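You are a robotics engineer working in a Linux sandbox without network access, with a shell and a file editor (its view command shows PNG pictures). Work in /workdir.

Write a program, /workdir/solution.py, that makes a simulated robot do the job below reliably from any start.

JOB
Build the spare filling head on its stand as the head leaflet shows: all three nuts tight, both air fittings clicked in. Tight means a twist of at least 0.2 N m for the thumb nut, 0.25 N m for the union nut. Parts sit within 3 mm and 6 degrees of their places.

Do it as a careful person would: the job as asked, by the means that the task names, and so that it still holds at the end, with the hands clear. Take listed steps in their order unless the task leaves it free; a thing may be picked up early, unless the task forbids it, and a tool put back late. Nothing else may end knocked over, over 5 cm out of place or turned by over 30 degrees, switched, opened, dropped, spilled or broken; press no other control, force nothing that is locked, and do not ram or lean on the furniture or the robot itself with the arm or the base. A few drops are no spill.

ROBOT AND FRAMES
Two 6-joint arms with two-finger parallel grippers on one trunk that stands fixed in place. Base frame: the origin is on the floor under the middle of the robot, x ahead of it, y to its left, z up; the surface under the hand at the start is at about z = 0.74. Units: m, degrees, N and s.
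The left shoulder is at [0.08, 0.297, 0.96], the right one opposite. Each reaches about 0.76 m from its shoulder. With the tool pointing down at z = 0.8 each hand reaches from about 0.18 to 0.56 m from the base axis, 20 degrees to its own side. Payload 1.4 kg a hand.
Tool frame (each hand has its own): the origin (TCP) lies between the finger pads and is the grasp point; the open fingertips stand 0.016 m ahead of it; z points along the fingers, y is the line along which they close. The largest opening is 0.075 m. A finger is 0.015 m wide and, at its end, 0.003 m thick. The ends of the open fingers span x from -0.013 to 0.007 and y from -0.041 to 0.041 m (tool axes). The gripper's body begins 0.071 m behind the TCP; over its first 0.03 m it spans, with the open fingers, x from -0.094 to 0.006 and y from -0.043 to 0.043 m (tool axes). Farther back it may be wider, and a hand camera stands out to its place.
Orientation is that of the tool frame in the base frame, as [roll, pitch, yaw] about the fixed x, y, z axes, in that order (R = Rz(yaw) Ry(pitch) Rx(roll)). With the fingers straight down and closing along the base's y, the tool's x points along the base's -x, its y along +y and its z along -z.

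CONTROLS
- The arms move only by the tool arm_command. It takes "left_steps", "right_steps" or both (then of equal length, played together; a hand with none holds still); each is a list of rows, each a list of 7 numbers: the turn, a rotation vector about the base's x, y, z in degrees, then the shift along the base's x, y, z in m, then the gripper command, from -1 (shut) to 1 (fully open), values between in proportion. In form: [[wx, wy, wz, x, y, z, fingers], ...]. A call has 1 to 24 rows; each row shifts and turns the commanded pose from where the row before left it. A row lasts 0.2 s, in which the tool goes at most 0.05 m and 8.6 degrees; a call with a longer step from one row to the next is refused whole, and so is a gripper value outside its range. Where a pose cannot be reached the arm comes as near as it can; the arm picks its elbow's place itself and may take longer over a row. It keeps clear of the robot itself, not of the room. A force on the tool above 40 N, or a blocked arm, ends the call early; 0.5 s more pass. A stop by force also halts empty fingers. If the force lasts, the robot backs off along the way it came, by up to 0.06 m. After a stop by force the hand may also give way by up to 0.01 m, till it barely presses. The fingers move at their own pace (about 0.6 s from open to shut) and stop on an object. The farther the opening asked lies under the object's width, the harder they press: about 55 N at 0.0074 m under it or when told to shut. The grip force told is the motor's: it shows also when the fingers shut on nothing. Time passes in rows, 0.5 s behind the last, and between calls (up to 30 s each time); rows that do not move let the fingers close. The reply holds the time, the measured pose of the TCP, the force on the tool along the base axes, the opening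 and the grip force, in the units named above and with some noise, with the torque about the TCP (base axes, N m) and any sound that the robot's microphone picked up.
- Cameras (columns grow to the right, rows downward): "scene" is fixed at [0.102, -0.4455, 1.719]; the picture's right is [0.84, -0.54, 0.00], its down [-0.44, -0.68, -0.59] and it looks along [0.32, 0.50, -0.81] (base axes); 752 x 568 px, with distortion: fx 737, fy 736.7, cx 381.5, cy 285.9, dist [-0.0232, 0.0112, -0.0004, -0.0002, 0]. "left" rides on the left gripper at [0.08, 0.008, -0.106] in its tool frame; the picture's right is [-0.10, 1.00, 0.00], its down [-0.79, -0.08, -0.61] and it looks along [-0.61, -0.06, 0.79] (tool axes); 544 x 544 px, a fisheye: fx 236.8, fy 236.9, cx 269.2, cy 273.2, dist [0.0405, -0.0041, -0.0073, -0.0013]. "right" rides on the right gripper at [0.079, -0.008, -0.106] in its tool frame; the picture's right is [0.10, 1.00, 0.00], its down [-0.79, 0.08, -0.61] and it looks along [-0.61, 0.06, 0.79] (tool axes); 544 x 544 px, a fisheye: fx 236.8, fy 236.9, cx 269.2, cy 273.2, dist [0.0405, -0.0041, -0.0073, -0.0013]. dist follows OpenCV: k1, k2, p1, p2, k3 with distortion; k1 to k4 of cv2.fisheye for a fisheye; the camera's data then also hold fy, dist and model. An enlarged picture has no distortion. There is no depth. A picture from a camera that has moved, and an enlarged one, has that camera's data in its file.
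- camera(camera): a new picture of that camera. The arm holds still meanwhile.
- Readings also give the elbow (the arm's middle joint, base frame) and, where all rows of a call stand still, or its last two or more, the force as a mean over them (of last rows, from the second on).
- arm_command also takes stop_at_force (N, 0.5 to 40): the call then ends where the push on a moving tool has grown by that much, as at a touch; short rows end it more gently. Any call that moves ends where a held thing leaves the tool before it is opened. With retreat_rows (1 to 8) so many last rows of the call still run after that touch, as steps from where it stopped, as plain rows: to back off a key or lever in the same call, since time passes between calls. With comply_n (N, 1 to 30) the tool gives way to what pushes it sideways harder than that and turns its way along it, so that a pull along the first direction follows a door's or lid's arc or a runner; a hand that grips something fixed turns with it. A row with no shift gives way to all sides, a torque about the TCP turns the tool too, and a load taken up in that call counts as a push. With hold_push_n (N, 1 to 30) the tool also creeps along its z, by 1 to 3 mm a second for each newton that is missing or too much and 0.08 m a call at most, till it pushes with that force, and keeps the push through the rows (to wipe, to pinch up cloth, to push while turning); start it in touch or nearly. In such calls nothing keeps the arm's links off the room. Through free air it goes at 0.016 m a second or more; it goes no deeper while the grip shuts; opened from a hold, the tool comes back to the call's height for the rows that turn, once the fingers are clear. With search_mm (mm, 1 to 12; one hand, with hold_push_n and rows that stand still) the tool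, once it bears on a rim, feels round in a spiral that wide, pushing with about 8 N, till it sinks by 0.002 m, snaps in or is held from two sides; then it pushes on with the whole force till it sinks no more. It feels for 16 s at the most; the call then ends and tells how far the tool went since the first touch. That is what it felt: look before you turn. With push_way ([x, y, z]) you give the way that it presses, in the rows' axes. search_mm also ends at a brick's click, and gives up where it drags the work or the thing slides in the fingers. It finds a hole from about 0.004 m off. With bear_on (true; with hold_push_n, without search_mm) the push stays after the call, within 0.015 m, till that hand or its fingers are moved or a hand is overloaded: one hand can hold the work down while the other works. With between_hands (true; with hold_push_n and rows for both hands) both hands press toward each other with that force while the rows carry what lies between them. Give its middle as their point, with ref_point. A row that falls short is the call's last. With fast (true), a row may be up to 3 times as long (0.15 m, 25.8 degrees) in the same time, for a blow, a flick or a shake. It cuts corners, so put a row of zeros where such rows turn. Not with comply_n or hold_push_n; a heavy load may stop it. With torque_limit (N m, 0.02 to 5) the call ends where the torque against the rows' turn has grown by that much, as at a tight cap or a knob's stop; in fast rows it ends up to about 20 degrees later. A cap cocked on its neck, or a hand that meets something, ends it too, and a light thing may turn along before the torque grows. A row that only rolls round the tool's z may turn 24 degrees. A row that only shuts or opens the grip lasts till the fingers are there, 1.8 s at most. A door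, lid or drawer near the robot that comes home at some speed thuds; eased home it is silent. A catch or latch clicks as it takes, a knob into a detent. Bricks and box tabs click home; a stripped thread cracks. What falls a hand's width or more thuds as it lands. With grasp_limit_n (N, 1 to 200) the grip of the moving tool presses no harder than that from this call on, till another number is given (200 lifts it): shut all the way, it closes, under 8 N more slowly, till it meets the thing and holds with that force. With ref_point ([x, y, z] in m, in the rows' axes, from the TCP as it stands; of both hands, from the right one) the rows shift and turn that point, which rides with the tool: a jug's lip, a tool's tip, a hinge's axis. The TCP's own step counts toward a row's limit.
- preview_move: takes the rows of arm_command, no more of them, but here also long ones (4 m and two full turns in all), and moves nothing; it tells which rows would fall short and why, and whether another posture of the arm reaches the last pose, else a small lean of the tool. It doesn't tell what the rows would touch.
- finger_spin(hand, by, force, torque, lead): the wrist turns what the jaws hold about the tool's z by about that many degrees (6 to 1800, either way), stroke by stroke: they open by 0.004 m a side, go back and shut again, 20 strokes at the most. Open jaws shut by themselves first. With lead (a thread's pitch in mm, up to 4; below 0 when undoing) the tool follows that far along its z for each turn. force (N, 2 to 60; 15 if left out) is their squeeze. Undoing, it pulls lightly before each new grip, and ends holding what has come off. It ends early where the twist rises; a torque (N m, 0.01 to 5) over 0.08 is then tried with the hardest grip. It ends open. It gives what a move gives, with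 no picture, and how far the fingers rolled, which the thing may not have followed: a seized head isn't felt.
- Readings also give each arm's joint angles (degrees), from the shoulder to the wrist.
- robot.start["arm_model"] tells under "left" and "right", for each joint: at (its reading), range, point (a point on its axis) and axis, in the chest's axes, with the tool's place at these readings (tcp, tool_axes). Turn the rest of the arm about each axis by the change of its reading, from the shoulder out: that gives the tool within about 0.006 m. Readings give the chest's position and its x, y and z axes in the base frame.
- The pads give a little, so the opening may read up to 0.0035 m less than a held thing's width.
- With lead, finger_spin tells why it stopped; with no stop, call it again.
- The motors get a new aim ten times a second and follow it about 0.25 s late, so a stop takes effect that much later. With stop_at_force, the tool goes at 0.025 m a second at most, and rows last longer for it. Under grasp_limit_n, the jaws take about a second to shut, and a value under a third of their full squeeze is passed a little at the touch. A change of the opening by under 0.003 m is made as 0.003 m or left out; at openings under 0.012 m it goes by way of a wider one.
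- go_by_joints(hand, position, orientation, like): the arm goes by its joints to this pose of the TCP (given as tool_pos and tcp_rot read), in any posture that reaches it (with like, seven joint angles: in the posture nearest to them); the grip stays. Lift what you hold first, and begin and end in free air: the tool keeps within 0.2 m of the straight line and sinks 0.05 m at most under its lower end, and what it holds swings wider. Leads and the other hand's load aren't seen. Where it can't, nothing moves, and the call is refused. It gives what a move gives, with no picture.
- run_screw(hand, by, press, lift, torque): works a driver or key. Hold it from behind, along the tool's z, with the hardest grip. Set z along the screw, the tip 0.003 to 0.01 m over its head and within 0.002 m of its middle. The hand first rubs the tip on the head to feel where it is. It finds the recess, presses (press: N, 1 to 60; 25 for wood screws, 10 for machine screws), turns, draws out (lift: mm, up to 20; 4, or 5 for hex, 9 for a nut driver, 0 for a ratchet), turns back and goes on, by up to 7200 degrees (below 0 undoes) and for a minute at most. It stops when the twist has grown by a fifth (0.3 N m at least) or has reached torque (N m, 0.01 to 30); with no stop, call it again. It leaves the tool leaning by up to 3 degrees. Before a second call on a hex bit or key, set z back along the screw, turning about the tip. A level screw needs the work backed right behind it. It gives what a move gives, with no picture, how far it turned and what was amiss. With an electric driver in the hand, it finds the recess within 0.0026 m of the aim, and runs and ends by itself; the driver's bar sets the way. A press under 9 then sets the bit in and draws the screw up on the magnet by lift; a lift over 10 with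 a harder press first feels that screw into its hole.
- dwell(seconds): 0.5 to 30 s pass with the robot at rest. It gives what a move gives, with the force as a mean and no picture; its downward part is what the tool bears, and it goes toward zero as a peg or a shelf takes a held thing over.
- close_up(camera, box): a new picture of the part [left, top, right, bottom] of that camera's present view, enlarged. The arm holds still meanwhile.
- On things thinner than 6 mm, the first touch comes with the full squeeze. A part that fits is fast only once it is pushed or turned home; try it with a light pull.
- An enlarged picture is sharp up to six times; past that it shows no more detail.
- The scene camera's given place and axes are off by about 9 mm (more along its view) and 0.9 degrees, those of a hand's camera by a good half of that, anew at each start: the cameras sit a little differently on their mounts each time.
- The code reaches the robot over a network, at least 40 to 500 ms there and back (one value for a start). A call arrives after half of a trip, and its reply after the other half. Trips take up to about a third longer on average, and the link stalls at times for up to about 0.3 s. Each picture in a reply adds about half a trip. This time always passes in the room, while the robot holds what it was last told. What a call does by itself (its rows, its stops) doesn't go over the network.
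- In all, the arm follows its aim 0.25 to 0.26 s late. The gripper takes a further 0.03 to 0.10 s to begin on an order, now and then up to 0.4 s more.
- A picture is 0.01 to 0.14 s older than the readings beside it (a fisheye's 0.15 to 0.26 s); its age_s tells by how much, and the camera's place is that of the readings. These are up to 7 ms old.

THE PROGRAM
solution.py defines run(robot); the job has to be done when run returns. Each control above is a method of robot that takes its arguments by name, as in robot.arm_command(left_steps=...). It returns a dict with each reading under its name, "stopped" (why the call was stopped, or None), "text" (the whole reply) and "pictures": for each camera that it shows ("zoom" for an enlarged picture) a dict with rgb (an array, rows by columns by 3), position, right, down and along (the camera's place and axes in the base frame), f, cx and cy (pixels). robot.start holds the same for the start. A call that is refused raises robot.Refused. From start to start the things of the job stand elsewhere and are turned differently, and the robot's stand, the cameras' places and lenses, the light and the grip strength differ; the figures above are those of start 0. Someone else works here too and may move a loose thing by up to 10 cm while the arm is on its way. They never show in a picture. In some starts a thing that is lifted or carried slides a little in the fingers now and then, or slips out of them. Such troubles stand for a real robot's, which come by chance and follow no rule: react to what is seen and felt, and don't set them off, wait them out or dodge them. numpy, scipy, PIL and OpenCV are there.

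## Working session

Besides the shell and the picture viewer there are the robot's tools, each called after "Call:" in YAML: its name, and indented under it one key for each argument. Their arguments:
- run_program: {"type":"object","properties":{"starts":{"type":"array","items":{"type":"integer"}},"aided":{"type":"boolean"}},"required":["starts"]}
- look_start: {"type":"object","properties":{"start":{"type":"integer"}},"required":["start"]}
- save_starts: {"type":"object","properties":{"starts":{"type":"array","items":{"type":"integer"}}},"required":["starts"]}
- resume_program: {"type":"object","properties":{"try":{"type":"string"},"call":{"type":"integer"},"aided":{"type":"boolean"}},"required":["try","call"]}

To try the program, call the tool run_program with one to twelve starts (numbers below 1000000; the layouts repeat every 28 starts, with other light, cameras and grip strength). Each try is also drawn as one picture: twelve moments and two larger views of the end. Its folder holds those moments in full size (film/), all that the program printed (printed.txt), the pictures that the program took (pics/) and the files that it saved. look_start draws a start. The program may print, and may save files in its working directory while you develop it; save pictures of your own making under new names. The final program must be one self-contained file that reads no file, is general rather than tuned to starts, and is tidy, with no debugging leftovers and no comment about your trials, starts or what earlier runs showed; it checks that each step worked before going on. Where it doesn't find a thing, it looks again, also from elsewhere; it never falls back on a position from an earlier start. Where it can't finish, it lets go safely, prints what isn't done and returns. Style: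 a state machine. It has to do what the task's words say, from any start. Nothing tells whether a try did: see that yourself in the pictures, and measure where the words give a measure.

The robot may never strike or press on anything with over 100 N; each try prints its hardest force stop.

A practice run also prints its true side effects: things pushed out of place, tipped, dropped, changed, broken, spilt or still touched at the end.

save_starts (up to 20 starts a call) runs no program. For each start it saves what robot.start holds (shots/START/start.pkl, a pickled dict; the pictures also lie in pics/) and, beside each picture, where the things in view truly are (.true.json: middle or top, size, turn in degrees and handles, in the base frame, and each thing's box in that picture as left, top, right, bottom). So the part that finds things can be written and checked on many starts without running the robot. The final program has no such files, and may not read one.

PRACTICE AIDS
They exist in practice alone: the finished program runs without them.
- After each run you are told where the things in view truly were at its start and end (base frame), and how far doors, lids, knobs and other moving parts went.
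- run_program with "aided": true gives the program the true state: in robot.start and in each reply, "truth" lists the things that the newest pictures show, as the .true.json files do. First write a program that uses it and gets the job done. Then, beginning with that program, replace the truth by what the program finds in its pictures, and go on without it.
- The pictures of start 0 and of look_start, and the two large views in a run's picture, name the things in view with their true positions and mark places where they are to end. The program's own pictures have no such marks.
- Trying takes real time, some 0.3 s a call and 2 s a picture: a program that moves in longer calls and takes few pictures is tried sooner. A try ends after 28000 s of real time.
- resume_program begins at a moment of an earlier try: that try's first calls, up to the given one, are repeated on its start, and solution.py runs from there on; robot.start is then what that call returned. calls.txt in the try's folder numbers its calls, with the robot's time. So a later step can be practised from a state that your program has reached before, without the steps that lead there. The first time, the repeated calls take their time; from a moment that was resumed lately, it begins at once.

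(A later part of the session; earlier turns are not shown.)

```bash
cd /workdir && cat src/g_parts.py src/j_plan.py
```

```text
# --------------------------------------------------------------------------
# The job: what goes where, in the leaflet's order
# --------------------------------------------------------------------------

class Kind:
    """A kind of part. Lengths are given in mm, angles in degrees.

    seat: height of its foot once it is fitted. pinches: where the fingertips
    go, as a point, the turn of the hand, the width and a cost. gates: heights over the
    seat at which it enters a close fit. rests: the tilts at which it can lie.
    folds: how many turns about its axis look alike (0: all). drop: how far
    over the seat the fingers have to let go. nose: the height on the part
    that has to meet the first gate. thread: its length and pitch. torque:
    what counts as tight. hoop: it is pinched by its wall. coil: its wire.
    """
    TILTS = np.array([*range(-130, 141, 10), 35, 45, 55, 160]) * DEG

    def __init__(self, name, shape, weight, seat, pinches, gates, rests, folds=0, squeeze=200, drop=0, nose=0,
                 thread=(0, 0), torque=0, click=False, hoop=False, coil=None):
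        self.name, self.shape, self.weight, self.folds, self.squeeze = name, shape, weight, folds, squeeze
        self.seat, self.gates, self.drop, self.click = seat * MM, np.array(gates) * MM, drop * MM, click
        (self.thread, self.pitch), self.torque, self.hoop = np.array(thread) * MM, torque, hoop
        self.nose, self.coil = nose * MM, coil
        self.turn = min(1.5 * DEG, 0.6 * MM / shape.radius * (1 if folds else 2))
        self.pinches = [(np.array(point) * MM, turn * DEG, width * MM, cost) for point, turn, width, cost in pinches]
        self.turns = hinge(2, np.linspace(0, 2 * math.pi, folds or 24, endpoint=False))
        self.points = shape.creases(max(4 * MM, shape.radius / 6))[:, :3]
        self.rests = [self.resting(rot(EY * tilt * DEG) @ rot(EZ * roll * DEG)) for tilt in rests
                      for roll in ((0, 90) if folds and tilt % 180 else (0,))]

    def resting(self, rotation):
        """The pose with this rotation on the table, its middle over the origin."""
        middle = rotation @ self.shape.middle
        return pose((-middle[0], -middle[1], -(self.points @ rotation[2]).min()), rotation)

    def grips(self):
        """Poses of the tool in the part's axes, with the width held and a cost."""
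        found = []
        for (point, turn, width, cost), tilt in itertools.product(self.pinches, self.TILTS):
            rise = (6 * abs(math.sin(tilt)) + 4.5 * max(math.cos(tilt), 0)) * MM
            T = pose(point + EZ * rise, leaning(turn, tilt)) @ pose(-PAD + EZ * 2 * MM * (width > 35 * MM and tilt > 1))
            fingers = both_fingers(width + 6 * MM)
            if self.hoop or self.shape.distance(apply(T, np.vstack([fingers, HAND_BALLS])[:, :3])).min() > 1.5 * MM:
                found.append((T, width, cost))
        return [np.array(column) for column in zip(*found)]

    def apart(self, poses, T):
        """How far the part's ends lie from where they are at pose T, for each of some poses."""
        ends = self.shape.corners[[0, -1]] * (1 if self.folds else EZ)
        return np.linalg.norm(apply_each(poses, ends) - apply(T, ends), axis=2).max(1)

    def nearest(self, goal, T):
        """Of the poses that look like the goal, the one nearest to T."""
        if not self.folds:
            return pose(goal[:3, 3], rot(swing(T[:3, 2], goal[:3, 2])) @ T[:3, :3])
        return max(goal @ self.turns, key=lambda option: option[:3, 0] @ T[:3, 0])


def around(height, width, turns=(0,), at=(0, 0), cost=0):
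    return [((*at, height), turn, width, cost) for turn in turns]


def fitting_pinches(width):
    return around(16, width) + around(10, width + 1.4, cost=2) + around(23.5, width, cost=2)


DISH_PINCHES = [pinch for aside in (0, -1, 1) for turns, at in (((90, 270), (39.1, 13 * aside)), ((0, 180), (26 * aside, 26.1)))
                for pinch in around(8 + 3 * abs(aside), 1.8, turns, at, 3 * abs(aside))]
BUFFERS = Kind("buffer", BUFFER, 0.05, 78, around(2.5, 22), [36], [0, 90], squeeze=11)
THUMB_NUTS = Kind("thumb nut", THUMB_NUT, 0.55, 100, around(8.5, 26), [14], [0, 54, 90, 180], thread=(7, 1.25), torque=0.2)
STEPS = [
    (BUFFERS, -POST_X, None),
    (BUFFERS, POST_X, None),
    (Kind("drip dish", DISH, 0.2, 8, DISH_PINCHES + around(6, 54, cost=5), [5], [0, 90, 180], folds=2), VALVE_X, None),
    (Kind("carrier plate", PLATE, 3.2, 90, around(1, 31, (90, 270), (-4, 0)) + around(1, 60, (0, 180), (-4, 0)),
          [24], [0], folds=1), 0, None),
    (THUMB_NUTS, -POST_X, None),
    (THUMB_NUTS, POST_X, None),
    (Kind("valve body", VALVE_BODY, 3.5, 45.3, around(66, 49, range(0, 180, 15)), [54.5, 6.7], [0, 90, 180], folds=2),
     VALVE_X, PLATE),
    (Kind("nozzle liner", LINER, 1.1, 33, around(92, 41), [74.5], [0, 58, 70, 82, 90, 180], drop=2, nose=16), VALVE_X, VALVE_BODY),
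    (Kind("valve stem", STEM, 1.0, 54.5, around(86, 10), [25], [0, 83], nose=30), VALVE_X, LINER),
    (Kind("valve gasket", GASKET, 0.03, 124, around(1.3, 3.4, (0, 180), (0, 22.7)), [12], [0], drop=10.7, hoop=True), VALVE_X, LINER),
    (Kind("valve spring", SPRING, 0.05, 114.1, around(19, 25) + around(22, 25, cost=1.5), [22], [0, 90],
          drop=4, coil=SPRING_WIRE), VALVE_X, LINER),
    (Kind("air cylinder", CYLINDER, 1.5, 129, around(33, 40), [7], [0, 97, 180]), VALVE_X, LINER),
    (Kind("union nut", UNION_NUT, 2.0, 113.6, around(18, 58.5), [33.4], [0, 90, 180], nose=30, thread=(4.5, 1.5), torque=0.25), VALVE_X, CYLINDER),
    (Kind("photo eye", PHOTO_EYE, 0.2, 80, around(30, 14.7), [20], [0, 93]), EYE_X, PLATE),
    (Kind("cap gripper", CAP_GRIPPER, 1.4, 41.7, around(67, 31.8, [90]) + around(67, 27.8), [58.3, 36.3], [0, 85, 180],
          folds=2), WINDOW_X, PLATE),
    (Kind("black air fitting", BLACK_FITTING, 0.05, 112.8, fitting_pinches(12.6), [9], [91, 0, 180], click=True),
     WINDOW_X, CAP_GRIPPER),
    (Kind("blue air fitting", BLUE_FITTING, 0.05, 168.3, fitting_pinches(14.6), [9], [91, 0, 180], click=True),
     VALVE_X, CYLINDER),
]


class Part(Body):
    """A part of the job, to be fitted into its host. Its pose T is None while its place is unknown."""

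    def __init__(self, kind, x, host):
        super().__init__(kind.shape, None)
        self.kind, self.host, self.drawn = kind, host, pose((x * MM, 0, kind.seat))
        self.seated, self.firm, self.done, self.handled = False, not (kind.thread or kind.click), False, 0

    @property
    def seat(self):
        """Its place as drawn, shifted by the play that its host has taken up."""
        if self.host is None or not self.host.seated:
            return self.drawn
        mouth = np.append(self.drawn[:2, 3], self.host.kind.seat + self.host.shape.high[2])
        play = apply(self.host.T @ inv(self.host.kind.nearest(self.host.drawn, self.host.T)), mouth) - mouth
        return shifted(self.drawn, np.clip(play, -1.5 * MM, 1.5 * MM) * [1, 1, 0] / (2 if self.kind.coil else 1))

    @property
    def entered(self):
        """Tells if it is in its seat, or on its way into it."""
        shift, turn = gap(self.kind.nearest(self.seat, self.T), self.T)
        return norm(shift[:2]) < 7 * MM and -8 * MM < shift[2] < self.kind.gates[0] + 3 * MM and norm(turn) < 15 * DEG

    def sight(self, views, bodies, spread):
        """The best match of the part near its supposed pose; a coil is tried in several turns."""
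        coil, others = self.kind.coil, [body for body in bodies if body is not self]
        guesses = [Body(coil, self.T @ turn) for turn in self.kind.turns[::3]] if coil else [self]
        if coil:
            spread = np.vstack([spread, twists(turns=[self.T[:3, 2] * 12 * DEG])])
        return max((Sighting(views, guess, others).fit(spread, 2 if coil else 5) for guess in guesses), key=lambda seen: seen.credit)

    def adopt(self, seen):
        """Takes the pose of a sighting if that is sure, and tells if it is."""
        if seen.credit > 0.39:
            self.T = self.kind.nearest(seen.T, self.T)
        return seen.credit > 0.39

    def floor(self, T):
        return apply(T, self.kind.points)[:, 2].min()


class World:
    """All that is known to be on and around the bench."""
    AREA = np.array([[-428, -270], [550, 320]]) * MM

    def __init__(self):
        self.table, self.stand = Body(TABLE, pose()), Body(STAND, pose())
        self.posts = [Body(POST, pose(EX * x * MM)) for x in (-POST_X, POST_X)]
        self.holder, self.rest = Body(HOLDER, pose((-0.26, -0.05, 0))), Body(REST, pose((0.29, -0.16, 0)))
        self.bench = [self.stand, *self.posts, self.holder, self.rest, self.table]
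        self.surroundings, self.leaflet = Body(SURROUNDINGS, pose()), Body(LEAFLET, pose(EY * 0.1))
        self.parts = []
        for kind, x, host in STEPS:
            self.parts.append(Part(kind, x, next((part for part in self.parts if part.shape is host), None)))

    def fixed(self, but=None):
        return self.bench + [part for part in self.parts if part.seated and part is not but]

    def loose(self):
        return [part for part in self.parts if part.T is not None and not part.seated]

    def bodies(self, *but):
        return [*self.bench, self.leaflet] + [part for part in self.parts if part.T is not None and part not in but]

    def before(self, part):
        """The bench as it will be when it is this part's turn, without the loose parts."""
        return [*self.bench, self.leaflet] + [Body(p.shape, p.drawn) for p in self.parts[:self.parts.index(part)]]

    def grid(self, step):
        xs, ys = (np.arange(low + step / 2, high, step) for low, high in self.AREA.T)
        return np.stack([*np.meshgrid(xs, ys), np.zeros((len(ys), len(xs)))], -1)


# --------------------------------------------------------------------------
# Planning: grips, places to set a part down, and ways through the air
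# --------------------------------------------------------------------------

HOVER = 28 * MM


@dataclasses.dataclass
class Move:
    """One carry of a part: the tool's poses at both ends, and the part's pose at the end."""
    cost: float
    part: Part
    arm: Arm
    width: float
    opening: float
    grip: np.ndarray
    place: np.ndarray
    goal: np.ndarray
    final: bool
    tight: bool = False
    origin: np.ndarray = None
    setbacks: int = 0


class Planner:
    MARGINS = np.array([9, 5.5, 3]) * MM
    SKEWS = np.array([0, -22, 22, -44, 44, -67, 67, 90]) * DEG
    ROOMY, AIRY = 8 * MM, 18 * MM

    def __init__(self, arms, calibration, world):
        self.arms, self.calibration, self.world = arms, calibration, world
        self.daring, self.failures = 0, []

    def slack(self, arm, postures, opening, bodies, enough, floor=None, load=()):
        """How far the arm keeps clear beyond its margins; fingertips may come down to a floor."""
        centres, radii = arm_balls(arm.frames(postures), opening, load)
        if floor is not None:
            centres[..., 2] += np.clip(floor + 9 * MM - centres[..., 2], 0, 4.5 * MM) * (radii < 2.6 * MM)
        as_read = clearance(*arm_balls(arm.chain.frames(postures), opening), [Body(TRUNK, pose())], enough)
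        return np.minimum(as_read, clearance(centres, radii, [*bodies, self.world.surroundings], enough))

    def entry(self, part):
        """The height over its seat at which a part is well clear of what it goes into."""
        lifts = np.arange(0, 140, 2) * MM
        points = apply(part.drawn, part.kind.points) + lifts[:, None, None] * EZ
        far = clearance(points, np.zeros(points.shape[1]), self.world.before(part), 20 * MM)
        return lifts[far < 11 * MM].max()

    def effort(self, arm, tools, lifts):
        """How awkward these tool poses are for an arm, and its postures there at each lift."""
        postures = arm.solve(np.stack([shifted(tools, EZ * lift) for lift in lifts], -3))
        room = arm.chain.room(postures).min(-1)
        cost = 2 * np.maximum(0, 1 - room / (22 * DEG)) ** 2 + postures[..., 0, 4:] ** 2 @ [0.5, 0.25]
        return np.where(room > (2 if self.daring else 4.5) * DEG, cost + self.distrust(arm, tools), np.inf), postures

    def distrust(self, arm, tools):
        """A cost for tool poses like those with which an arm has lately failed."""
        return sum(2 * np.exp(3 * (np.einsum("...ij,ij", tools[..., :3, :3], T[:3, :3]) - 3))
                   * (np.linalg.norm((tools - T)[..., :2, 3], axis=-1) < 60 * MM) for who, T in self.failures if who is arm)

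    def tools(self, part, T, skews):
        """For each grip of a part at pose T: the tool's poses, and how far each is askew to a lying part."""
        grips = part.kind.grips[0][:, None]
        if part.kind.folds or abs(T[2, 2]) > 0.9:
            return T @ part.kind.turns @ grips, np.zeros(len(part.kind.turns))
        tools = T @ hinge(2, bearing(T[2, :2]) + np.array([0, math.pi])) @ grips
        tools, skews = np.repeat(tools @ pose(PAD), len(skews), 1), np.tile(skews, 2)
        tools[..., :3, :3] = hinge(2, skews)[:, :3, :3] @ tools[..., :3, :3]
        return tools @ pose(-PAD), abs(skews)

    def holds(self, arm, part, T, lift, bodies=None, seat=False, wanted=True):
        """For each grip of a part at pose T: the least cost, the tool's pose, the opening and if it is a tight place."""
        grips, widths, costs = part.kind.grips
        tools, skews = self.tools(part, T, self.SKEWS if T is part.T else [0])
        cost, postures = self.effort(arm, tools, np.linspace(0, 1, 3) ** 1.5 * lift)
        cost[(abs(tools[..., 2, 1]) > 0.2) | (tools[..., 2, 2] > 0.2) | ~np.reshape(wanted, (-1, 1))] = np.inf
        cost += ((np.arccos(np.clip(-tools[..., 2, 2], -1, 1)) - 20 * DEG) / ((40 if seat else 60) * DEG)) ** 2
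        cost += costs[:, None] + skews / (11 * DEG)
        lengths = np.ptp(part.shape.corners[:, 2]) + 2 * abs((grips @ pose(PAD))[:, 2, 3:] - part.shape.middle[2])
        spans = np.minimum((widths[:, None] + 16 * MM * np.sin(skews)) / np.cos(skews),
                           widths[:, None] * np.cos(skews) + lengths.round(2) * np.sin(skews))
        cost[spans > OPEN - 6 * MM] = np.inf
        openings, tight = np.zeros(cost.shape), np.zeros(cost.shape, bool)
        floor = np.inf if seat or (T is part.T and part.entered) else part.floor(T)
        for span in np.unique(spans[np.isfinite(cost)]) if bodies is not None else ():
            chosen, tried = np.nonzero(np.isfinite(cost) & (spans == span)), np.minimum(span + 2 * self.MARGINS, OPEN)
            slack = np.array([self.slack(arm, postures[chosen].reshape(-1, 6), opening, bodies, self.ROOMY, floor)
                              .reshape(-1, 3).min(1) for opening in tried])
            crowding = 2 * (1 - slack / self.ROOMY) ** 2 + [[0], [0.3 * (not seat)], [2]] - np.minimum(slack, 0) / MM
            crowding[slack < -(2 + self.daring) * MM * (T is part.T)] = np.inf
            cost[chosen] += crowding.min(0)
            openings[chosen], tight[chosen] = tried[crowding.argmin(0)], crowding.min(0) > 1.8
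        best = np.arange(len(cost)), cost.argmin(1)
        return cost[best], tools[best], openings[best], tight[best]

    def seat_holds(self, arm, part, bodies):
        T = shifted(part.drawn, EZ * part.kind.drop)
        return self.holds(arm, part, T, self.entry(part) - part.kind.drop, bodies, seat=True)

    @functools.lru_cache(maxsize=40)
    def later_holds(self, arm, part):
        return self.seat_holds(arm, part, self.world.before(part))

    @staticmethod
    def move(part, arm, pick, place, goal, final):
        best = (pick[0] + place[0]).argmin()
        return Move(pick[0][best] + place[0][best], part, arm, part.kind.grips[1][best], pick[2][best],
                    inv(part.T) @ pick[1][best], place[1][best], goal, final, pick[3][best])

    def direct(self, part, bodies):
        """The best move that takes a part straight to its seat; its cost may be infinite."""
        moves = []
        for arm in self.arms.values():
            pick = self.holds(arm, part, part.T, HOVER, bodies)
            moves.append(self.move(part, arm, pick, self.seat_holds(arm, part, bodies), part.seat, True))
        return min(moves, key=lambda move: move.cost)

    def onward(self, part, T, bodies=None):
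        """The cost of taking a part from pose T to its seat when its turn has come, or else of standing it up."""
        costs, standing_up = [], np.where((part.kind.grips[0][:, 2, 2] < -0.55) & (T[2, 2] < 0.9), 9, np.inf)
        for arm in self.arms.values():
            seat = np.minimum(self.later_holds(arm, part)[0], standing_up)
            costs.append((self.holds(arm, part, T, HOVER, bodies, wanted=np.isfinite(seat))[0] + seat).min())
        return min(costs)

    def spots(self, part):
        """Free places on the table, each with a cost for how cramped it is."""
        cells = self.world.grid(15 * MM).reshape(-1, 3)
        columns = cells[:, None] + np.array([4, 20, 60])[:, None] * EZ * MM
        things = [body for body in self.world.bodies(part) if body is not self.world.table]
        free = np.minimum(clearance(columns, np.zeros(3), things, 0.2), (cells[:, :2] - self.world.AREA[0]).min(1))
        free -= np.sort(part.shape.high - part.shape.low)[1] / 2
        shoulders = np.array([apply(self.calibration.base, arm.chain.foot) for arm in self.arms.values()])
        away = np.linalg.norm((cells[:, None] - shoulders)[..., :2], axis=-1)
        cost = 2 * np.maximum(0, 1 - free / (45 * MM)) ** 2
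        rank = np.where(free > 12 * MM, cost + (away.min(1) / 0.1 - 3.6) ** 2 + away.max(1) / 0.3, np.inf)
        found = []
        while len(found) < 10 and np.isfinite(rank.min()):
            found.append((cells[rank.argmin()], cost[rank.argmin()]))
            rank[np.linalg.norm(cells - found[-1][0], axis=1) < 60 * MM] = np.inf
        return found

    def stage(self, part, keep_clear=None):
        """The best move that sets a part down where it can be taken to its seat from, or None."""
        bodies = self.world.bodies(part)
        picks = {arm: self.holds(arm, part, part.T, HOVER, bodies) for arm in self.arms.values()}
        picks = {arm: pick for arm, pick in picks.items() if np.isfinite(pick[0]).any()}
        things = [body for body in bodies if body is not self.world.table]
        rests = [rest for rest in part.kind.rests if rest[2, 2] > 0.9 or (abs(rest[2, 2]) < 0.13 and part.T[2, 2] < 0.9)]
        options = []
        for (spot, cramped), rest in itertools.product(self.spots(part) if picks else (), rests):
            period = 360 if rest[2, 2] < 0.9 else 360 // (part.kind.folds or 360)
            for turn in range(0, period, 30):
                T = hinge(2, turn * DEG, spot) @ rest
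                points = apply(T, part.kind.points)
                if clearance(points[None], np.zeros(len(points)), things, 20 * MM)[0] < 10 * MM:
                    continue
                if keep_clear is not None and norm(spot - keep_clear) < 0.15:
                    continue
                onward = self.onward(part, T)
                for arm, pick in picks.items() if np.isfinite(onward) else ():
                    options.append((cramped + onward + (pick[0] + self.holds(arm, part, T, HOVER)[0]).min(), cramped, arm, T))
        moves, later = [], self.world.before(part) + [p for p in self.world.loose() if p is not part]
        for hope, cramped, arm, T in sorted(options, key=lambda option: option[0])[:40]:
            if not np.isfinite(hope) or len(moves) == 5:
                break
            place = self.holds(arm, part, T, HOVER, bodies, wanted=np.isfinite(picks[arm][0]))
            move = self.move(part, arm, picks[arm], place, T, False)
            if np.isfinite(move.cost):
                move.cost += cramped + self.onward(part, T, later)
            if np.isfinite(move.cost):
                moves.append(move)
        return min(moves, key=lambda move: move.cost, default=None)

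    def aside(self, move):
        """Changes a move so that it sets the part down in a free place, lying as it does now."""
        arm, part = move.arm, move.part
        spots, cramped = zip(*self.spots(part))
        under = np.append(part.middle[:2], part.floor(part.T))
        motions = np.concatenate([hinge(2, np.arange(0, 360, 30) * DEG, spot) for spot in spots]) @ pose(-under)
        cost, postures = self.effort(arm, motions @ arm.T, (0, HOVER))
        slack = self.slack(arm, postures[:, 0], move.opening, self.world.bodies(part), self.ROOMY, 0)
        best = motions[(cost + np.repeat(cramped, 12) + 9 * (1 - slack / self.ROOMY) ** 2).argmin()]
        move.goal, move.place, move.final = best @ part.T, best @ arm.T, False

    def unblock(self, part):
        """A move that takes away the nearest loose part that hems this one in, or None."""
        near = sorted((p for p in self.world.loose() if p is not part), key=lambda p: norm(p.middle - part.middle))
        for hope in (self.direct, self.any_hold):
            for count, neighbour in enumerate(near):
                if np.isfinite(hope(part, self.world.bodies(part, *near[:count + 1])).cost):
                    move = self.stage(neighbour, keep_clear=part.middle)
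                    if move:
                        return move
        return None

    def any_hold(self, part, bodies):
        picks = [(arm, self.holds(arm, part, part.T, HOVER, bodies)) for arm in self.arms.values()]
        return min((self.move(part, arm, pick, pick, part.T, False) for arm, pick in picks), key=lambda move: move.cost)

    def in_the_way(self, part):
        """Tells if a loose part has to be moved before the head is built up over it or in front of it."""
        points = abs(apply(part.T, part.kind.points))
        if ((points[:, 0] < 134 * MM) & (points[:, 1] < 42 * MM)).any():
            return True
        later = self.any_hold(part, self.world.before(part)).cost
        return later > self.any_hold(part, self.world.before(self.world.parts[0])).cost + 1.5

    def plan(self, part):
        """The next move toward seating a part, with narrower margins if need be; or None."""
        for self.daring in (0, 1.5, 3):
            move = self.next_move(part)
            if move:
                break
        self.daring = 0
        return move

    def next_move(self, part):
        direct = self.direct(part, self.world.bodies(part))
        staged = self.stage(part) if direct.cost > 6 else None
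        if staged and staged.cost < direct.cost + 1 - 2 * part.handled:
            return staged
        return direct if np.isfinite(direct.cost) else self.unblock(part)

    def sweep(self, part):
        """The best stroke round a nut, as a move with a grip for each 10 degrees."""
        angles, options = np.arange(720, 0, -10) * DEG, []
        for arm, (grip, width, _) in itertools.product(self.arms.values(), zip(*part.kind.grips)):
            if grip[0, 2] > -0.1 and grip[2, 2] < -0.49:
                tools, opening = hinge(2, angles) @ grip, min(width + 22 * MM, OPEN)
                postures = arm.solve(part.drawn @ tools)
                friction = abs(np.gradient(postures, 10 * DEG, axis=0)) @ (Arm.STIFFNESS * Arm.DRAG[0])
                free = (arm.chain.room(postures) > 9 * DEG) & (abs(postures[:, 4]) < 65 * DEG) & (friction < 3.5)
                free &= arm.chain.room(arm.solve(shifted(part.drawn, EZ * HOVER) @ tools)) > 3 * DEG
                free &= self.slack(arm, postures, opening, self.world.bodies(part), self.ROOMY, part.kind.seat) > 0
                for run in ndimage.find_objects(ndimage.label(free)[0]):
                    spare = max(0, len(tools[run]) - 17) // 2
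                    run = slice(run[0].start + spare, run[0].stop - spare)
                    if len(tools[run]) > 5:
                        cost = 5 * friction[run].mean() - len(tools[run]) + 2 * self.distrust(arm, tools[run][0])
                        options.append(Move(cost, part, arm, width, opening, tools[run], None, part.seat, True))
        if not options:
            raise Trouble(f"no room to turn the {part.kind.name}")
        return min(options, key=lambda move: move.cost)

    def ladder(self, arm, q):
        """Ways out of a posture: straight up by more and more, and then also back."""
        T = arm.frames(q)[-1]
        back = (apply(self.calibration.base, arm.chain.foot) - T[:3, 3]) * [1, 1, 0]
        back *= max(0, 1 - 0.3 / norm(back))
        ways, up = [[q]], [q]
        for lift in np.array([25, 55, 95, 140, 190, 245, 300]) * MM:
            if T[2, 3] + lift < 0.36:
                over, aside = (np.clip(arm.solve(shifted(T, EZ * lift + shift)), arm.chain.low + 4 * DEG,
                                       arm.chain.high - 4 * DEG) for shift in (0, back))
                up = up + [over]
                ways += [up, up + [aside]]
        return ways

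    def route(self, arm, goal):
        """Postures that lead an arm to this one clear of everything, or None."""
        mate = arm.mate
        bodies = self.world.bodies(arm.part) + arm_bodies(mate.frames(), mate.opening)
        load = [np.insert(apply(arm.hold, arm.part.kind.points), 3, 0, axis=1)] if arm.part else []

        @functools.cache
        def slack(a, b):
            postures = np.linspace(a, b, 2 + int(max(abs(np.subtract(a, b)) * [3, 3, 2, 1.5, 1, 1]) / (6 * DEG)))
            return self.slack(arm, postures, max(arm.opening, arm.grip), bodies, self.AIRY, load=load).min()

        def length(way):
            return (abs(np.diff(way, axis=0)) / Arm.STRIDE).max(1).sum()

        def climbs(way):
            least = min(slack(way[0], way[0]) - 1.5 * MM, 3 * MM)
            return all(slack(a, b) >= least for a, b in itertools.pairwise(way))

        outs, ins = ([way for way in (list(map(tuple, way)) for way in self.ladder(arm, q)) if climbs(way)]
                     for q in (arm.q, goal))
        ways = sorted(itertools.product(outs, ins), key=lambda pair: length(pair[0] + pair[1][::-1]))
        for wanted in (self.AIRY, self.AIRY / 2, 2 * MM):
            for out, home in ways:
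                if slack(out[-1], home[-1]) >= wanted:
                    return list(np.array(out[1:] + home[::-1]))
        return None
```

```bash
cd /workdir && cat src/f_arm.py; cat dev/exp2.py dev/spy_job.py; cat dev/over.sh
```

```text
# --------------------------------------------------------------------------
# Moving an arm whose joints are soft and stick
# --------------------------------------------------------------------------

class Trouble(Exception):
    """A step did not go as planned."""


class Stop(Trouble):
    """The robot ended a move early."""


class Arm:
    """Drives one arm by its joints. All poses are in world axes."""
    STIFFNESS = np.array([80, 80, 80, 10, 10, 10])
    BIAS = np.array([[0, -0.15, -0.23, 0.17, 0, 0], [0, 0, 0.28, -0.27, 0.4, 0]]) * DEG
    DRAG = np.array([[0.63, 1.22, 1.18, 1.41, 1.18, 1.0], [0, 2.7, 0.3, 0.39, 0, 0]]) * DEG
    YIELD = np.array([0.35, 0.65, 0.5, 0.4, 0.4, 0.42])
    SCATTER = np.array([0.1, 0.2, 0.2, 0.05, 0.05, 0.06]) * DEG
    STRIDE = np.array([5, 5, 6, 8, 8, 8]) * DEG
    FOLDED = np.array([0, -40, 35, 75, 0, 0]) * DEG
    JOINTS = np.arange(6)

    def __init__(self, robot, hand, calibration):
        self.robot, self.hand, self.calibration = robot, hand, calibration
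        self.chain = calibration.chains[hand]
        self.mate, self.part, self.hold, self.heard = None, None, np.eye(4), ""
        self.park = self.FOLDED + np.eye(6)[0] * math.copysign(88 * DEG, self.chain.foot[1])
        self.read(robot.start)
        self.aim, self.commanded, self.grip = self.q, self.chain.tool(self.q), OPEN
        self.drag, self.kick = np.zeros((2, 6)), np.full((2, 6), 1.33)

    def read(self, reply):
        self.reply, self.q = reply, self.chain.read(reply, self.hand)
        self.opening = reply[self.hand + "_opening"]
        self.heard += reply.get("heard") or ""
        if self.part is not None:
            self.part.T = self.T @ self.hold

    def carry(self, part):
        """From now on this part (or nothing) rides with the tool."""
        self.part = part
        if part is not None:
            self.hold = inv(self.T) @ part.T

    def frames(self, q=None):
        return self.calibration.frames(self.hand, self.q if q is None else q)

    @property
    def T(self):
        return self.frames()[-1]

    @property
    def foot(self):
        return apply(self.calibration.base, self.chain.foot) * [1, 1, 0]

    @property
    def parked(self):
        return abs(self.q - self.park).max() < 5 * DEG

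    def solve(self, T):
        return self.calibration.solve(self.hand, T)

    def jacobian(self, q, point):
        """Twist of the tool about one of its points, for each joint."""
        return carry(self.frames(q)[-1][:3, :3] @ point) @ self.calibration.jacobian(self.hand, q)

    def strain(self, q, force, point):
        """How far the aim must lead the joints for a point of the tool to exert this force."""
        return self.jacobian(q, point)[:3].T @ force / self.STIFFNESS

    def slack(self, q):
        """The aim at which the joints rest in the middle of their friction."""
        aim = q + self.BIAS[0] + self.BIAS[1] * Calibration.levers(q)
        if self.part is None:
            return aim
        return aim + self.strain(q, EZ * self.part.kind.weight, apply(self.hold, self.part.shape.middle))

    def rows(self, aims):
        """The rows that lead through these aims, each with the aim and the commanded pose that it ends on."""
        lowest = np.maximum(self.chain.low, [-9, -9, 5 * DEG - math.atan2(*Chain.FORE), -9, -9, -9])
        ahead = [np.clip(aim, lowest, self.chain.high) for aim in aims[::-1]]
        here, T, rows = self.aim, self.commanded, []
        while ahead:
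            shift, turn = gap(T, self.chain.tool(ahead[-1]))
            if norm(shift) > 49 * MM or norm(turn) > 8.5 * DEG:
                ahead.append((here + ahead[-1]) / 2)
            else:
                shift, turn = shift.round(4), (turn / DEG).round(2)
                here, T = ahead.pop(), pose(T[:3, 3] + shift, rot(turn * DEG) @ T[:3, :3])
                rows.append(([*map(float, (*turn, *shift)), float(2 * self.grip / OPEN - 1)], here, T))
        return rows

    def send(self, aims, **options):
        rows = self.rows(aims)
        for batch in np.array_split(np.arange(len(rows)), math.ceil(len(rows) / 24)):
            reply = self.robot.arm_command(**{self.hand + "_steps": [rows[index][0] for index in batch]}, **options)
            self.read(reply)
            self.mate.read(reply)
            self.aim, self.commanded = rows[batch[-1]][1:]
            if reply["stopped"] or any("out of reach" in key for key in reply):
                self.retake()
                self.mate.retake()
                raise Stop(f"the {self.hand} arm {reply['stopped'] or 'fell short'}")

    def retake(self):
        """Aims the arm at where it is, so that its aim is known."""
        position, orientation, angles = (self.reply[self.hand + key] for key in ("_tool_pos", "_tcp_rot", "_joint angles"))
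        self.aim = self.q
        self.commanded = pose(position, Rotation.from_euler("xyz", orientation, degrees=True).as_matrix())
        self.read(self.robot.go_by_joints(hand=self.hand, position=position, orientation=orientation, like=angles))

    def fingers(self, opening, force=200):
        self.grip = float(np.clip(opening, 0, OPEN))
        self.send([self.aim], grasp_limit_n=force)

    def lead(self, q, step):
        """How far the aim must run ahead of the joints for them to slide along a step."""
        drag = self.DRAG[0] + self.DRAG[1] * Calibration.levers(q) + self.drag[(step > 0) * 1, self.JOINTS]
        return np.clip(step / (0.1 * DEG), -1, 1) * drag

    def track(self, postures, pace):
        """Aims that draw the joints through these postures, slowly at first and at the end."""
        postures = np.array([self.q, *postures])
        steps = np.diff(postures, axis=0)
        lengths = []
        for q, step in zip(postures, steps):
            twist = self.chain.jacobian(q + step / 2) @ step
            lengths.append(max(*abs(step) / self.STRIDE, norm(twist[:3]) / (38 * MM), norm(twist[3:]) / (7 * DEG), 1e-6))
        marks = np.cumsum([0, *lengths]) / pace
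        speeds = np.array([0.1, 0.5] + [1] * max(0, math.ceil(marks[-1] - 1.45)) + [0.6, 0.2, 0.05])
        aims = []
        for mark in np.cumsum(speeds) * marks[-1] / speeds.sum():
            leg = min(np.searchsorted(marks, mark), len(steps)) - 1
            q = postures[leg] + steps[leg] * (mark - marks[leg]) * pace / lengths[leg]
            aims.append(self.slack(q) + self.lead(q, steps[leg]))
        return aims

    def glide(self, postures, pace=1.0, free=True):
        """Moves through these postures; in free air it learns the friction from where it ends."""
        last = postures[-1] - [self.q, *postures][-2]
        self.send(self.track(postures, pace) + [self.slack(postures[-1])])
        if free:
            short = np.clip((postures[-1] - self.q) * np.sign(last), -0.6 * DEG, 0.6 * DEG)
            self.drag[(last > 0) * 1, self.JOINTS] += 0.15 * short * (abs(last) > DEG)

    def line(self, goal):
        """Postures along the straight way to a pose."""
        T = self.T
        shift, turn = gap(T, goal)
        count = math.ceil(max(norm(shift) / (25 * MM), norm(turn) / (10 * DEG), 0.1))
        return list(self.solve(np.array([between(T, goal, (k + 1) / count) for k in range(count)])))

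    def nudge(self, step):
        """Shifts the joints by a small step, with a brief tug that just overcomes their friction."""
        before, side, way = self.q, ((step > 0) * 1, self.JOINTS), np.sign(step)
        tug = self.kick[side] * self.lead(before, way) + step / self.YIELD
        with contextlib.suppress(Stop):
            self.send([self.slack(before) + tug, self.slack(before + step)])
        moved = (self.q - before) * way
        short = np.clip((abs(step) - moved) / self.YIELD / self.DRAG[0], -0.4, 0.4)
        stuck = moved < np.minimum(0.04 * DEG, abs(step) / 2)
        self.kick[side] = np.clip(self.kick[side] + abs(way) * (0.25 * short + 0.06 * stuck), 0.9, 1.8)

    def settle(self, goal, point, way=EZ, across=MM, along=1.5 * MM, turn=1.5 * DEG, tries=8, sink=np.inf):
        """Nudges the arm till a point of the tool is where the goal has it, or has sunk too far under that."""
        def weights(across):
            W = np.eye(6) / turn
            W[:3, :3] = np.eye(3) / across + np.outer(way, way) * (1 / along - 1 / across)
            return W

        def best_step(W, joints):
            options = []
            for count in range(1, len(joints) + 1):
                for some in map(list, itertools.combinations(joints, count)):
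                    A, step = W @ J[:, some], np.zeros(6)
                    step[some] = np.linalg.lstsq(A, W @ miss, rcond=None)[0]
                    left = norm(W @ (miss - J @ step))
                    options.append((left ** 2 + norm(A * self.SCATTER[some]) ** 2 / 2, left, step))
            return min(options, key=lambda option: option[0])[1:]

        for attempt in range(tries + 1):
            T, J = self.T, self.jacobian(self.q, point)
            miss = np.concatenate([apply(goal, point) - apply(T, point), gap(T, goal)[1]])
            if norm(weights(across) @ miss) < 1:
                return True
            if attempt == tries or miss[2] > sink:
                return False
            left, step = best_step(weights(across), (3, 4, 5))
            if left > 0.75 and attempt < tries - 3:
                step = best_step(weights(max(across, 2.5 * MM)), range(6))[1]
            if abs(step).max() > 1.2 * DEG:
                self.glide([self.q + step], pace=0.3, free=False)
            else:
                self.nudge(step)

    def relax(self):
        self.send([self.slack(self.q)])

    def press(self, postures, point, force, shake=0.0, rounds=1, pace=0.3):
        """Moves through these postures and ends bearing down on a point, shaking the wrist if asked."""
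        q = postures[-1]
        aims, push = self.track(postures, pace), self.strain(q, -EZ * force, point)
        firm = aims[-1] + push
        aims += [aims[-1] + push * share for share in np.linspace(0, 1, 2 + int(force / 5))[1:]]
        if shake:
            firm[3:] = (self.slack(q) + push)[3:]
            sway = abs(self.lead(q, np.ones(6))) + shake
            for k in range(1, 6 * rounds + 1):
                aims.append(firm + sway * min(1, k / 4) * [0, 0, 0, math.cos(k), math.sin(k), math.cos(1.6 * k)])
        self.send(aims + [firm])

    def stroke(self, postures, point, force):
        """Turns a nut through these postures, bearing down on it; gives the torque read at the end."""
        self.send([aim + self.strain(aim, -EZ * force, point) for aim in self.track(postures[1:], 1)])
        return self.reply[self.hand + "_moment"][2]
@spy(Job, 'check')
def _(orig, self):
    p = self.part
    try: return orig(self)
    finally:
        m = _LAST.get('seen')
        if m is not None and p.T is not None:
            d, w = gap(p.kind.nearest(p.seat, p.T), p.T)
            print('  checked', _save(self, m.views, p, 'check'), p.kind.name, _sup(m), 'off', d / MM, w / DEG, _true(self, p))
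        elif m is not None: print('  checked', _save(self, m.views, p, 'check'), p.kind.name, _sup(m), 'NOT SEEN')
Job.MOST_TROUBLES = 14


def _overlay(view, bodies, others, size=400):
    s = size / view.rgb.shape[0]; im = cv2.resize((255 * (view.rgb / 255) ** 0.8).astype(np.uint8), None, fx=s, fy=s, interpolation=cv2.INTER_AREA)
    for b, c in bodies:
        e = view.edges(b, others, 7)
        if len(e):
            p = np.rint((view.draw(b.T, e)[1] + 0.5) * s - 0.5).astype(int); im[p[:, 1].clip(0, im.shape[0] - 1), p[:, 0].clip(0, im.shape[1] - 1)] = c
    return im
_N = [0]; _CALLS = [0]; _TRUTH = {}
os.makedirs('ov', exist_ok=True)
def _save(job, views, part, tag):
    _N[0] += 1
    if views: cv2.imwrite('ov/%03d.jpg' % _N[0], np.hstack([_overlay(v, [(b, (255, 0, 255)) for b in job.world.fixed(part)] + [(part, (0, 255, 0))] * (part.T is not None), job.world.bodies()) for v in views])[..., ::-1], [cv2.IMWRITE_JPEG_QUALITY, 93, cv2.IMWRITE_JPEG_SAMPLING_FACTOR, cv2.IMWRITE_JPEG_SAMPLING_FACTOR_444])
    dump('views', [pack(v) for v in views], {h: (a.q, a.opening, a.frames()) for h, a in job.arms.items()}, tag, _N[0], job.world.parts.index(part), [(p.T, p.seated) for p in job.world.parts], job.world.leaflet.T)
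    return '#%d' % _N[0]
class _Robot:
    def __init__(s, r): s._r = r; s.start = r.start; s.Refused = r.Refused
    def __getattr__(s, n):
        if n.startswith('_'): raise AttributeError(n)
        def f(**k):
            _CALLS[0] += 1; r = getattr(s._r, n)(**k)
            if r.get('truth'): _TRUTH['now'] = r['truth']
            odd = {a: b for a, b in r.items() if not a.startswith(('left_', 'right_', 'chest', 'left joints', 'right joints')) and a not in ('t', 'text', 'pictures', 'truth') and not a.startswith(('stopped in', 'stops so')) and b}
            if odd: print('   !!', _CALLS[0], odd)
            if 't' in r: _TRUTH['t'] = r['t']
            return r
        return f
def _things():
    t = _TRUTH.get('now') or []
    return t['things'] if isinstance(t, dict) else t
def _true(job, part):
    if 'W' not in _TRUTH or part.T is None: return ''
    c = [(apply(_TRUTH['W'], t['centre']) - part.middle, t) for t in _things() if t['name'] == part.kind.name]
    if not c: return ''
    d, t = min(c, key=lambda x: norm(x[0])); return 'true-est %s tilt %s yaw %.0f foot %.0f' % ((d / MM).round(1), t['tilt'], t['yaw'], t['foot_top_z'][0] * 1000 - 740)
_LAST = {}
@spy(Match, 'fit')
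def _(orig, self, *a):
    _LAST['match'] = orig(self, *a); return _LAST['match']
@spy(Part, 'adopt')
def _(orig, self, seen):
    _LAST['seen'] = seen; return orig(self, seen)
def _sup(m): return 'sup %.2f %.2f/%d' % (m.support, m.credit, m.count)
@spy(Eyes, 'register')
def _(orig, self, views, *a):
    ok = orig(self, views, *a); m = _LAST['match']
    _LAST.setdefault('reg', []).append('%s%s %.2f/%d %.1fmm %.1f°' % (views[0].camera[0], '' if ok else '(NO)', m.support, m.count, norm(m.twist[:3]) / MM, norm(m.twist[3:]) / DEG)); return ok
@spy(Job, 'measure')
def _(orig, self, part, *a, **k):
    _LAST['reg'] = []
    try: return orig(self, part, *a, **k)
    finally:
        m = _LAST['seen']; d, w = gap(part.kind.nearest(part.seat, part.T), part.T)
        print('  measure', _save(self, m.views, part, 'measure'), '|'.join(_LAST['reg']), _sup(m), 'moved', m.twist[:3] / MM, m.twist[3:] / DEG, 'off', d / MM, w / DEG, _true(self, part))
@spy(Job, 'eye_on')
def _(orig, self, arm, part, *a):
    _LAST['seen'] = None; ok = orig(self, arm, part, *a); m = _LAST['seen']
    if m is None: print('  eye_on blind'); return ok
    print('  eye_on', _save(self, m.views, part, 'eye'), ok, _sup(m), m.twist[:3] / MM, m.twist[3:] / DEG, _true(self, part)); return ok
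@spy(Arm, 'press')
def _(orig, self, postures, point, *a, **k):
    orig(self, postures, point, *a, **k); p = self.part
    print('   press', np.array(a[:1]), np.array(a[1:2]) / DEG, 'F', self.reply[self.hand + '_wrist_force'], *(('off', (p.T[:3, 3] - p.seat[:3, 3]) / MM, gap(p.kind.nearest(p.seat, p.T), p.T)[1] / DEG, _true(None, p)) if p else (apply(self.T, point) / MM,)))
@spy(Arm, 'fingers')
def _(orig, self, *a):
    orig(self, *a); print('   fingers', np.array(a), '%.1f' % (self.opening / MM), self.reply[self.hand + '_grasp_force'])
@spy(Arm, 'stroke')
def _(orig, self, postures, *a, **k):
    r = np.nan
    try: r = orig(self, postures, *a, **k); return r
    finally: print('   stroke %s %.2f' % (self.hand[0], r), '%d/%d' % (abs(postures - self.q).sum(1).argmin(), len(postures) - 1), 'M', self.reply[self.hand + '_moment'][2], _true(_LAST['job'], _LAST['job'].part).split(']')[-1])
class _Pickler(pickle.Pickler):
    def persistent_id(self, o):
        if isinstance(o, _Robot): return 'robot'
        if isinstance(o, Kind): return 'k%d' % [s[0] for s in STEPS].index(o)
        if isinstance(o, Shape): return 's' + next(n for n, v in globals().items() if v is o)
        if isinstance(o, View): return 'none'
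def _wrap_state(name):
    @spy(Job, name)
    def _(orig, self):
        m = self.move
        print(name.upper(), 'call', _CALLS[0], 't', _TRUTH.get('t'), 'cpu %.0f' % time.process_time(), *((m.part.kind.name, m.arm.hand, 'final' if m.final else 'stage %s' % (m.goal[:3, 3] / MM).round(), 'cost %.1f' % m.cost + 'T' * int(m.tight), 'tilt %.0f' % (math.acos(np.clip(-m.place[2, 2], -1, 1)) / DEG)) if name == 'reach' else ()))
        os.makedirs('ck', exist_ok=True)
        with open('ck/%d.pkl' % _CALLS[0], 'wb') as f: _Pickler(f).dump((name, _flat(self), _TRUTH))
        return orig(self)
def _flat(job):
    P = job.world.parts; m = job.move
    return dict(job={k: v for k, v in vars(job).items() if isinstance(v, (int, float, bool, np.ndarray))},
                cal={k: v for k, v in vars(job.calibration).items() if k != 'chains'},
                arms={h: ({k: v for k, v in vars(a).items() if k not in ('robot', 'calibration', 'chain', 'part', 'reply', 'mate')}, a.part and P.index(a.part)) for h, a in job.arms.items()},
                eyes=(job.eyes.mounts, job.eyes.scene), leaflet=job.world.leaflet.T,
                parts=[{k: v for k, v in vars(p).items() if k not in ('kind', 'shape', 'host', 'drawn')} for p in P],
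                move=m and {**vars(m), 'part': P.index(m.part), 'arm': m.arm.hand})
def _restore(robot, path):
    name, d, tr = pickle.load(open(path, 'rb')); _TRUTH.update(tr); now = robot.start
    robot.start = pickle.load(open(os.path.dirname(os.path.dirname(path)) + '/start.pkl', 'rb')); job = Job(robot); P = job.world.parts
    vars(job).update(d['job']); vars(job.calibration).update(d['cal']); job.eyes.mounts, job.eyes.scene = d['eyes']; job.world.leaflet.T = d['leaflet']
    if '/024_' in path:
        c = job.calibration; h, q, seen, wh = c.sightings[-1]; c.state[4:] = np.concatenate([(np.r_[c.offsets[h], c.sag[h]] - c.USUAL[:2].ravel()).tolist() + (c.state[4:].reshape(2, 18)[i, 12:] * c.PRIOR[16:22]).tolist() for i, h in enumerate(HANDS)]) / (c.PRIOR[4:] + 1e-12)
    for p, v in zip(P, d['parts']): vars(p).update(v)
    for h, (v, i) in d['arms'].items(): vars(job.arms[h]).update(v); job.arms[h].part = None if i is None else P[i]; job.arms[h].commanded = v.get('commanded', job.arms[h].chain.tool(v['aim']))
    if d['move']: job.move = Move(**{**d['move'], 'part': P[d['move']['part']], 'arm': job.arms[d['move']['arm']]})
    for a in job.arms.values(): a.reply = now if 't' in now else a.reply
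    _CALLS[0] = int(os.path.basename(path)[:-4]); return job, State['CHOOSE' if name == 'reach' else name.upper()]
def run(robot):
    robot = _Robot(robot)
    for st in State:
        if hasattr(Job, st.name.lower()): _wrap_state(st.name.lower())
    if robot.start.get('t') == 0:
        job, state = Job(robot), State.ORIENT
        _TRUTH['now'] = robot.start.get('truth')
        g = [t for t in _things() if 'gasket' in t['name']]
        if g: _TRUTH['W'] = inv(hinge(2, -90 * DEG, [*(np.round((np.array(g[0]['centre'][:2]) + [.145, .27]) / .05) * .05 + [.015, .02]), .74]))
    else:
        job, state = _restore(robot, RESUME)
    pickle.dump(robot.start, open('start.pkl', 'wb'))
    _LAST['job'] = job
    try: job.run(state)
    except Exception: print(traceback.format_exc()); say(traceback.format_exc()[-200:])
    say('done', sum(p.done for p in job.world.parts), 'troubles', job.troubles, 'cpu %.0f' % time.process_time(), 'MB', __import__('resource').getrusage(0).ru_maxrss // 1024)
@spy(Finder, 'accept')
def _(orig, self, part, T):
    sc = self.template(part.kind).scores(self.charts, T[None])[0]; orig(self, part, T)
    _LAST.setdefault('acc', []).append('%s %d %s%s' % (part.kind.name.split()[-1], sc * 100, (part.middle / MM).round().astype(int).tolist(), '' if T[2, 2] > .995 else T[:3, 2].round(2).tolist()))
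@spy(Finder, 'search')
def _(orig, self, *a):
    _LAST['acc'] = []; orig(self, *a); print('  reg', '|'.join(_LAST['reg'][-9:])); print('  found', len(self.charts), ' | '.join(_LAST['acc']), 'MISSING', [p.kind.name for p in self.world.parts if p.T is None])
@spy(Finder, 'chart')
def _(orig, self, views):
    orig(self, views)
    if len(views) > 1: dump('chart', [pack(v) for v in views], {h: (a.q, a.opening, a.frames()) for h, a in _LAST['job'].arms.items()}, _CALLS[0])
#!/bin/bash
# usage: over.sh NNN
for d in /workdir/runs/$1_start*; do echo "== $(basename $d)"; awk '/^[A-Z_]+ call /{c=$3} /^[A-Z_]+:|!!|Trace|Error/{sub(/; the commanded pose.*/,""); print c, $0}' $d/dev.txt | cut -c1-${W:-130}; done
```

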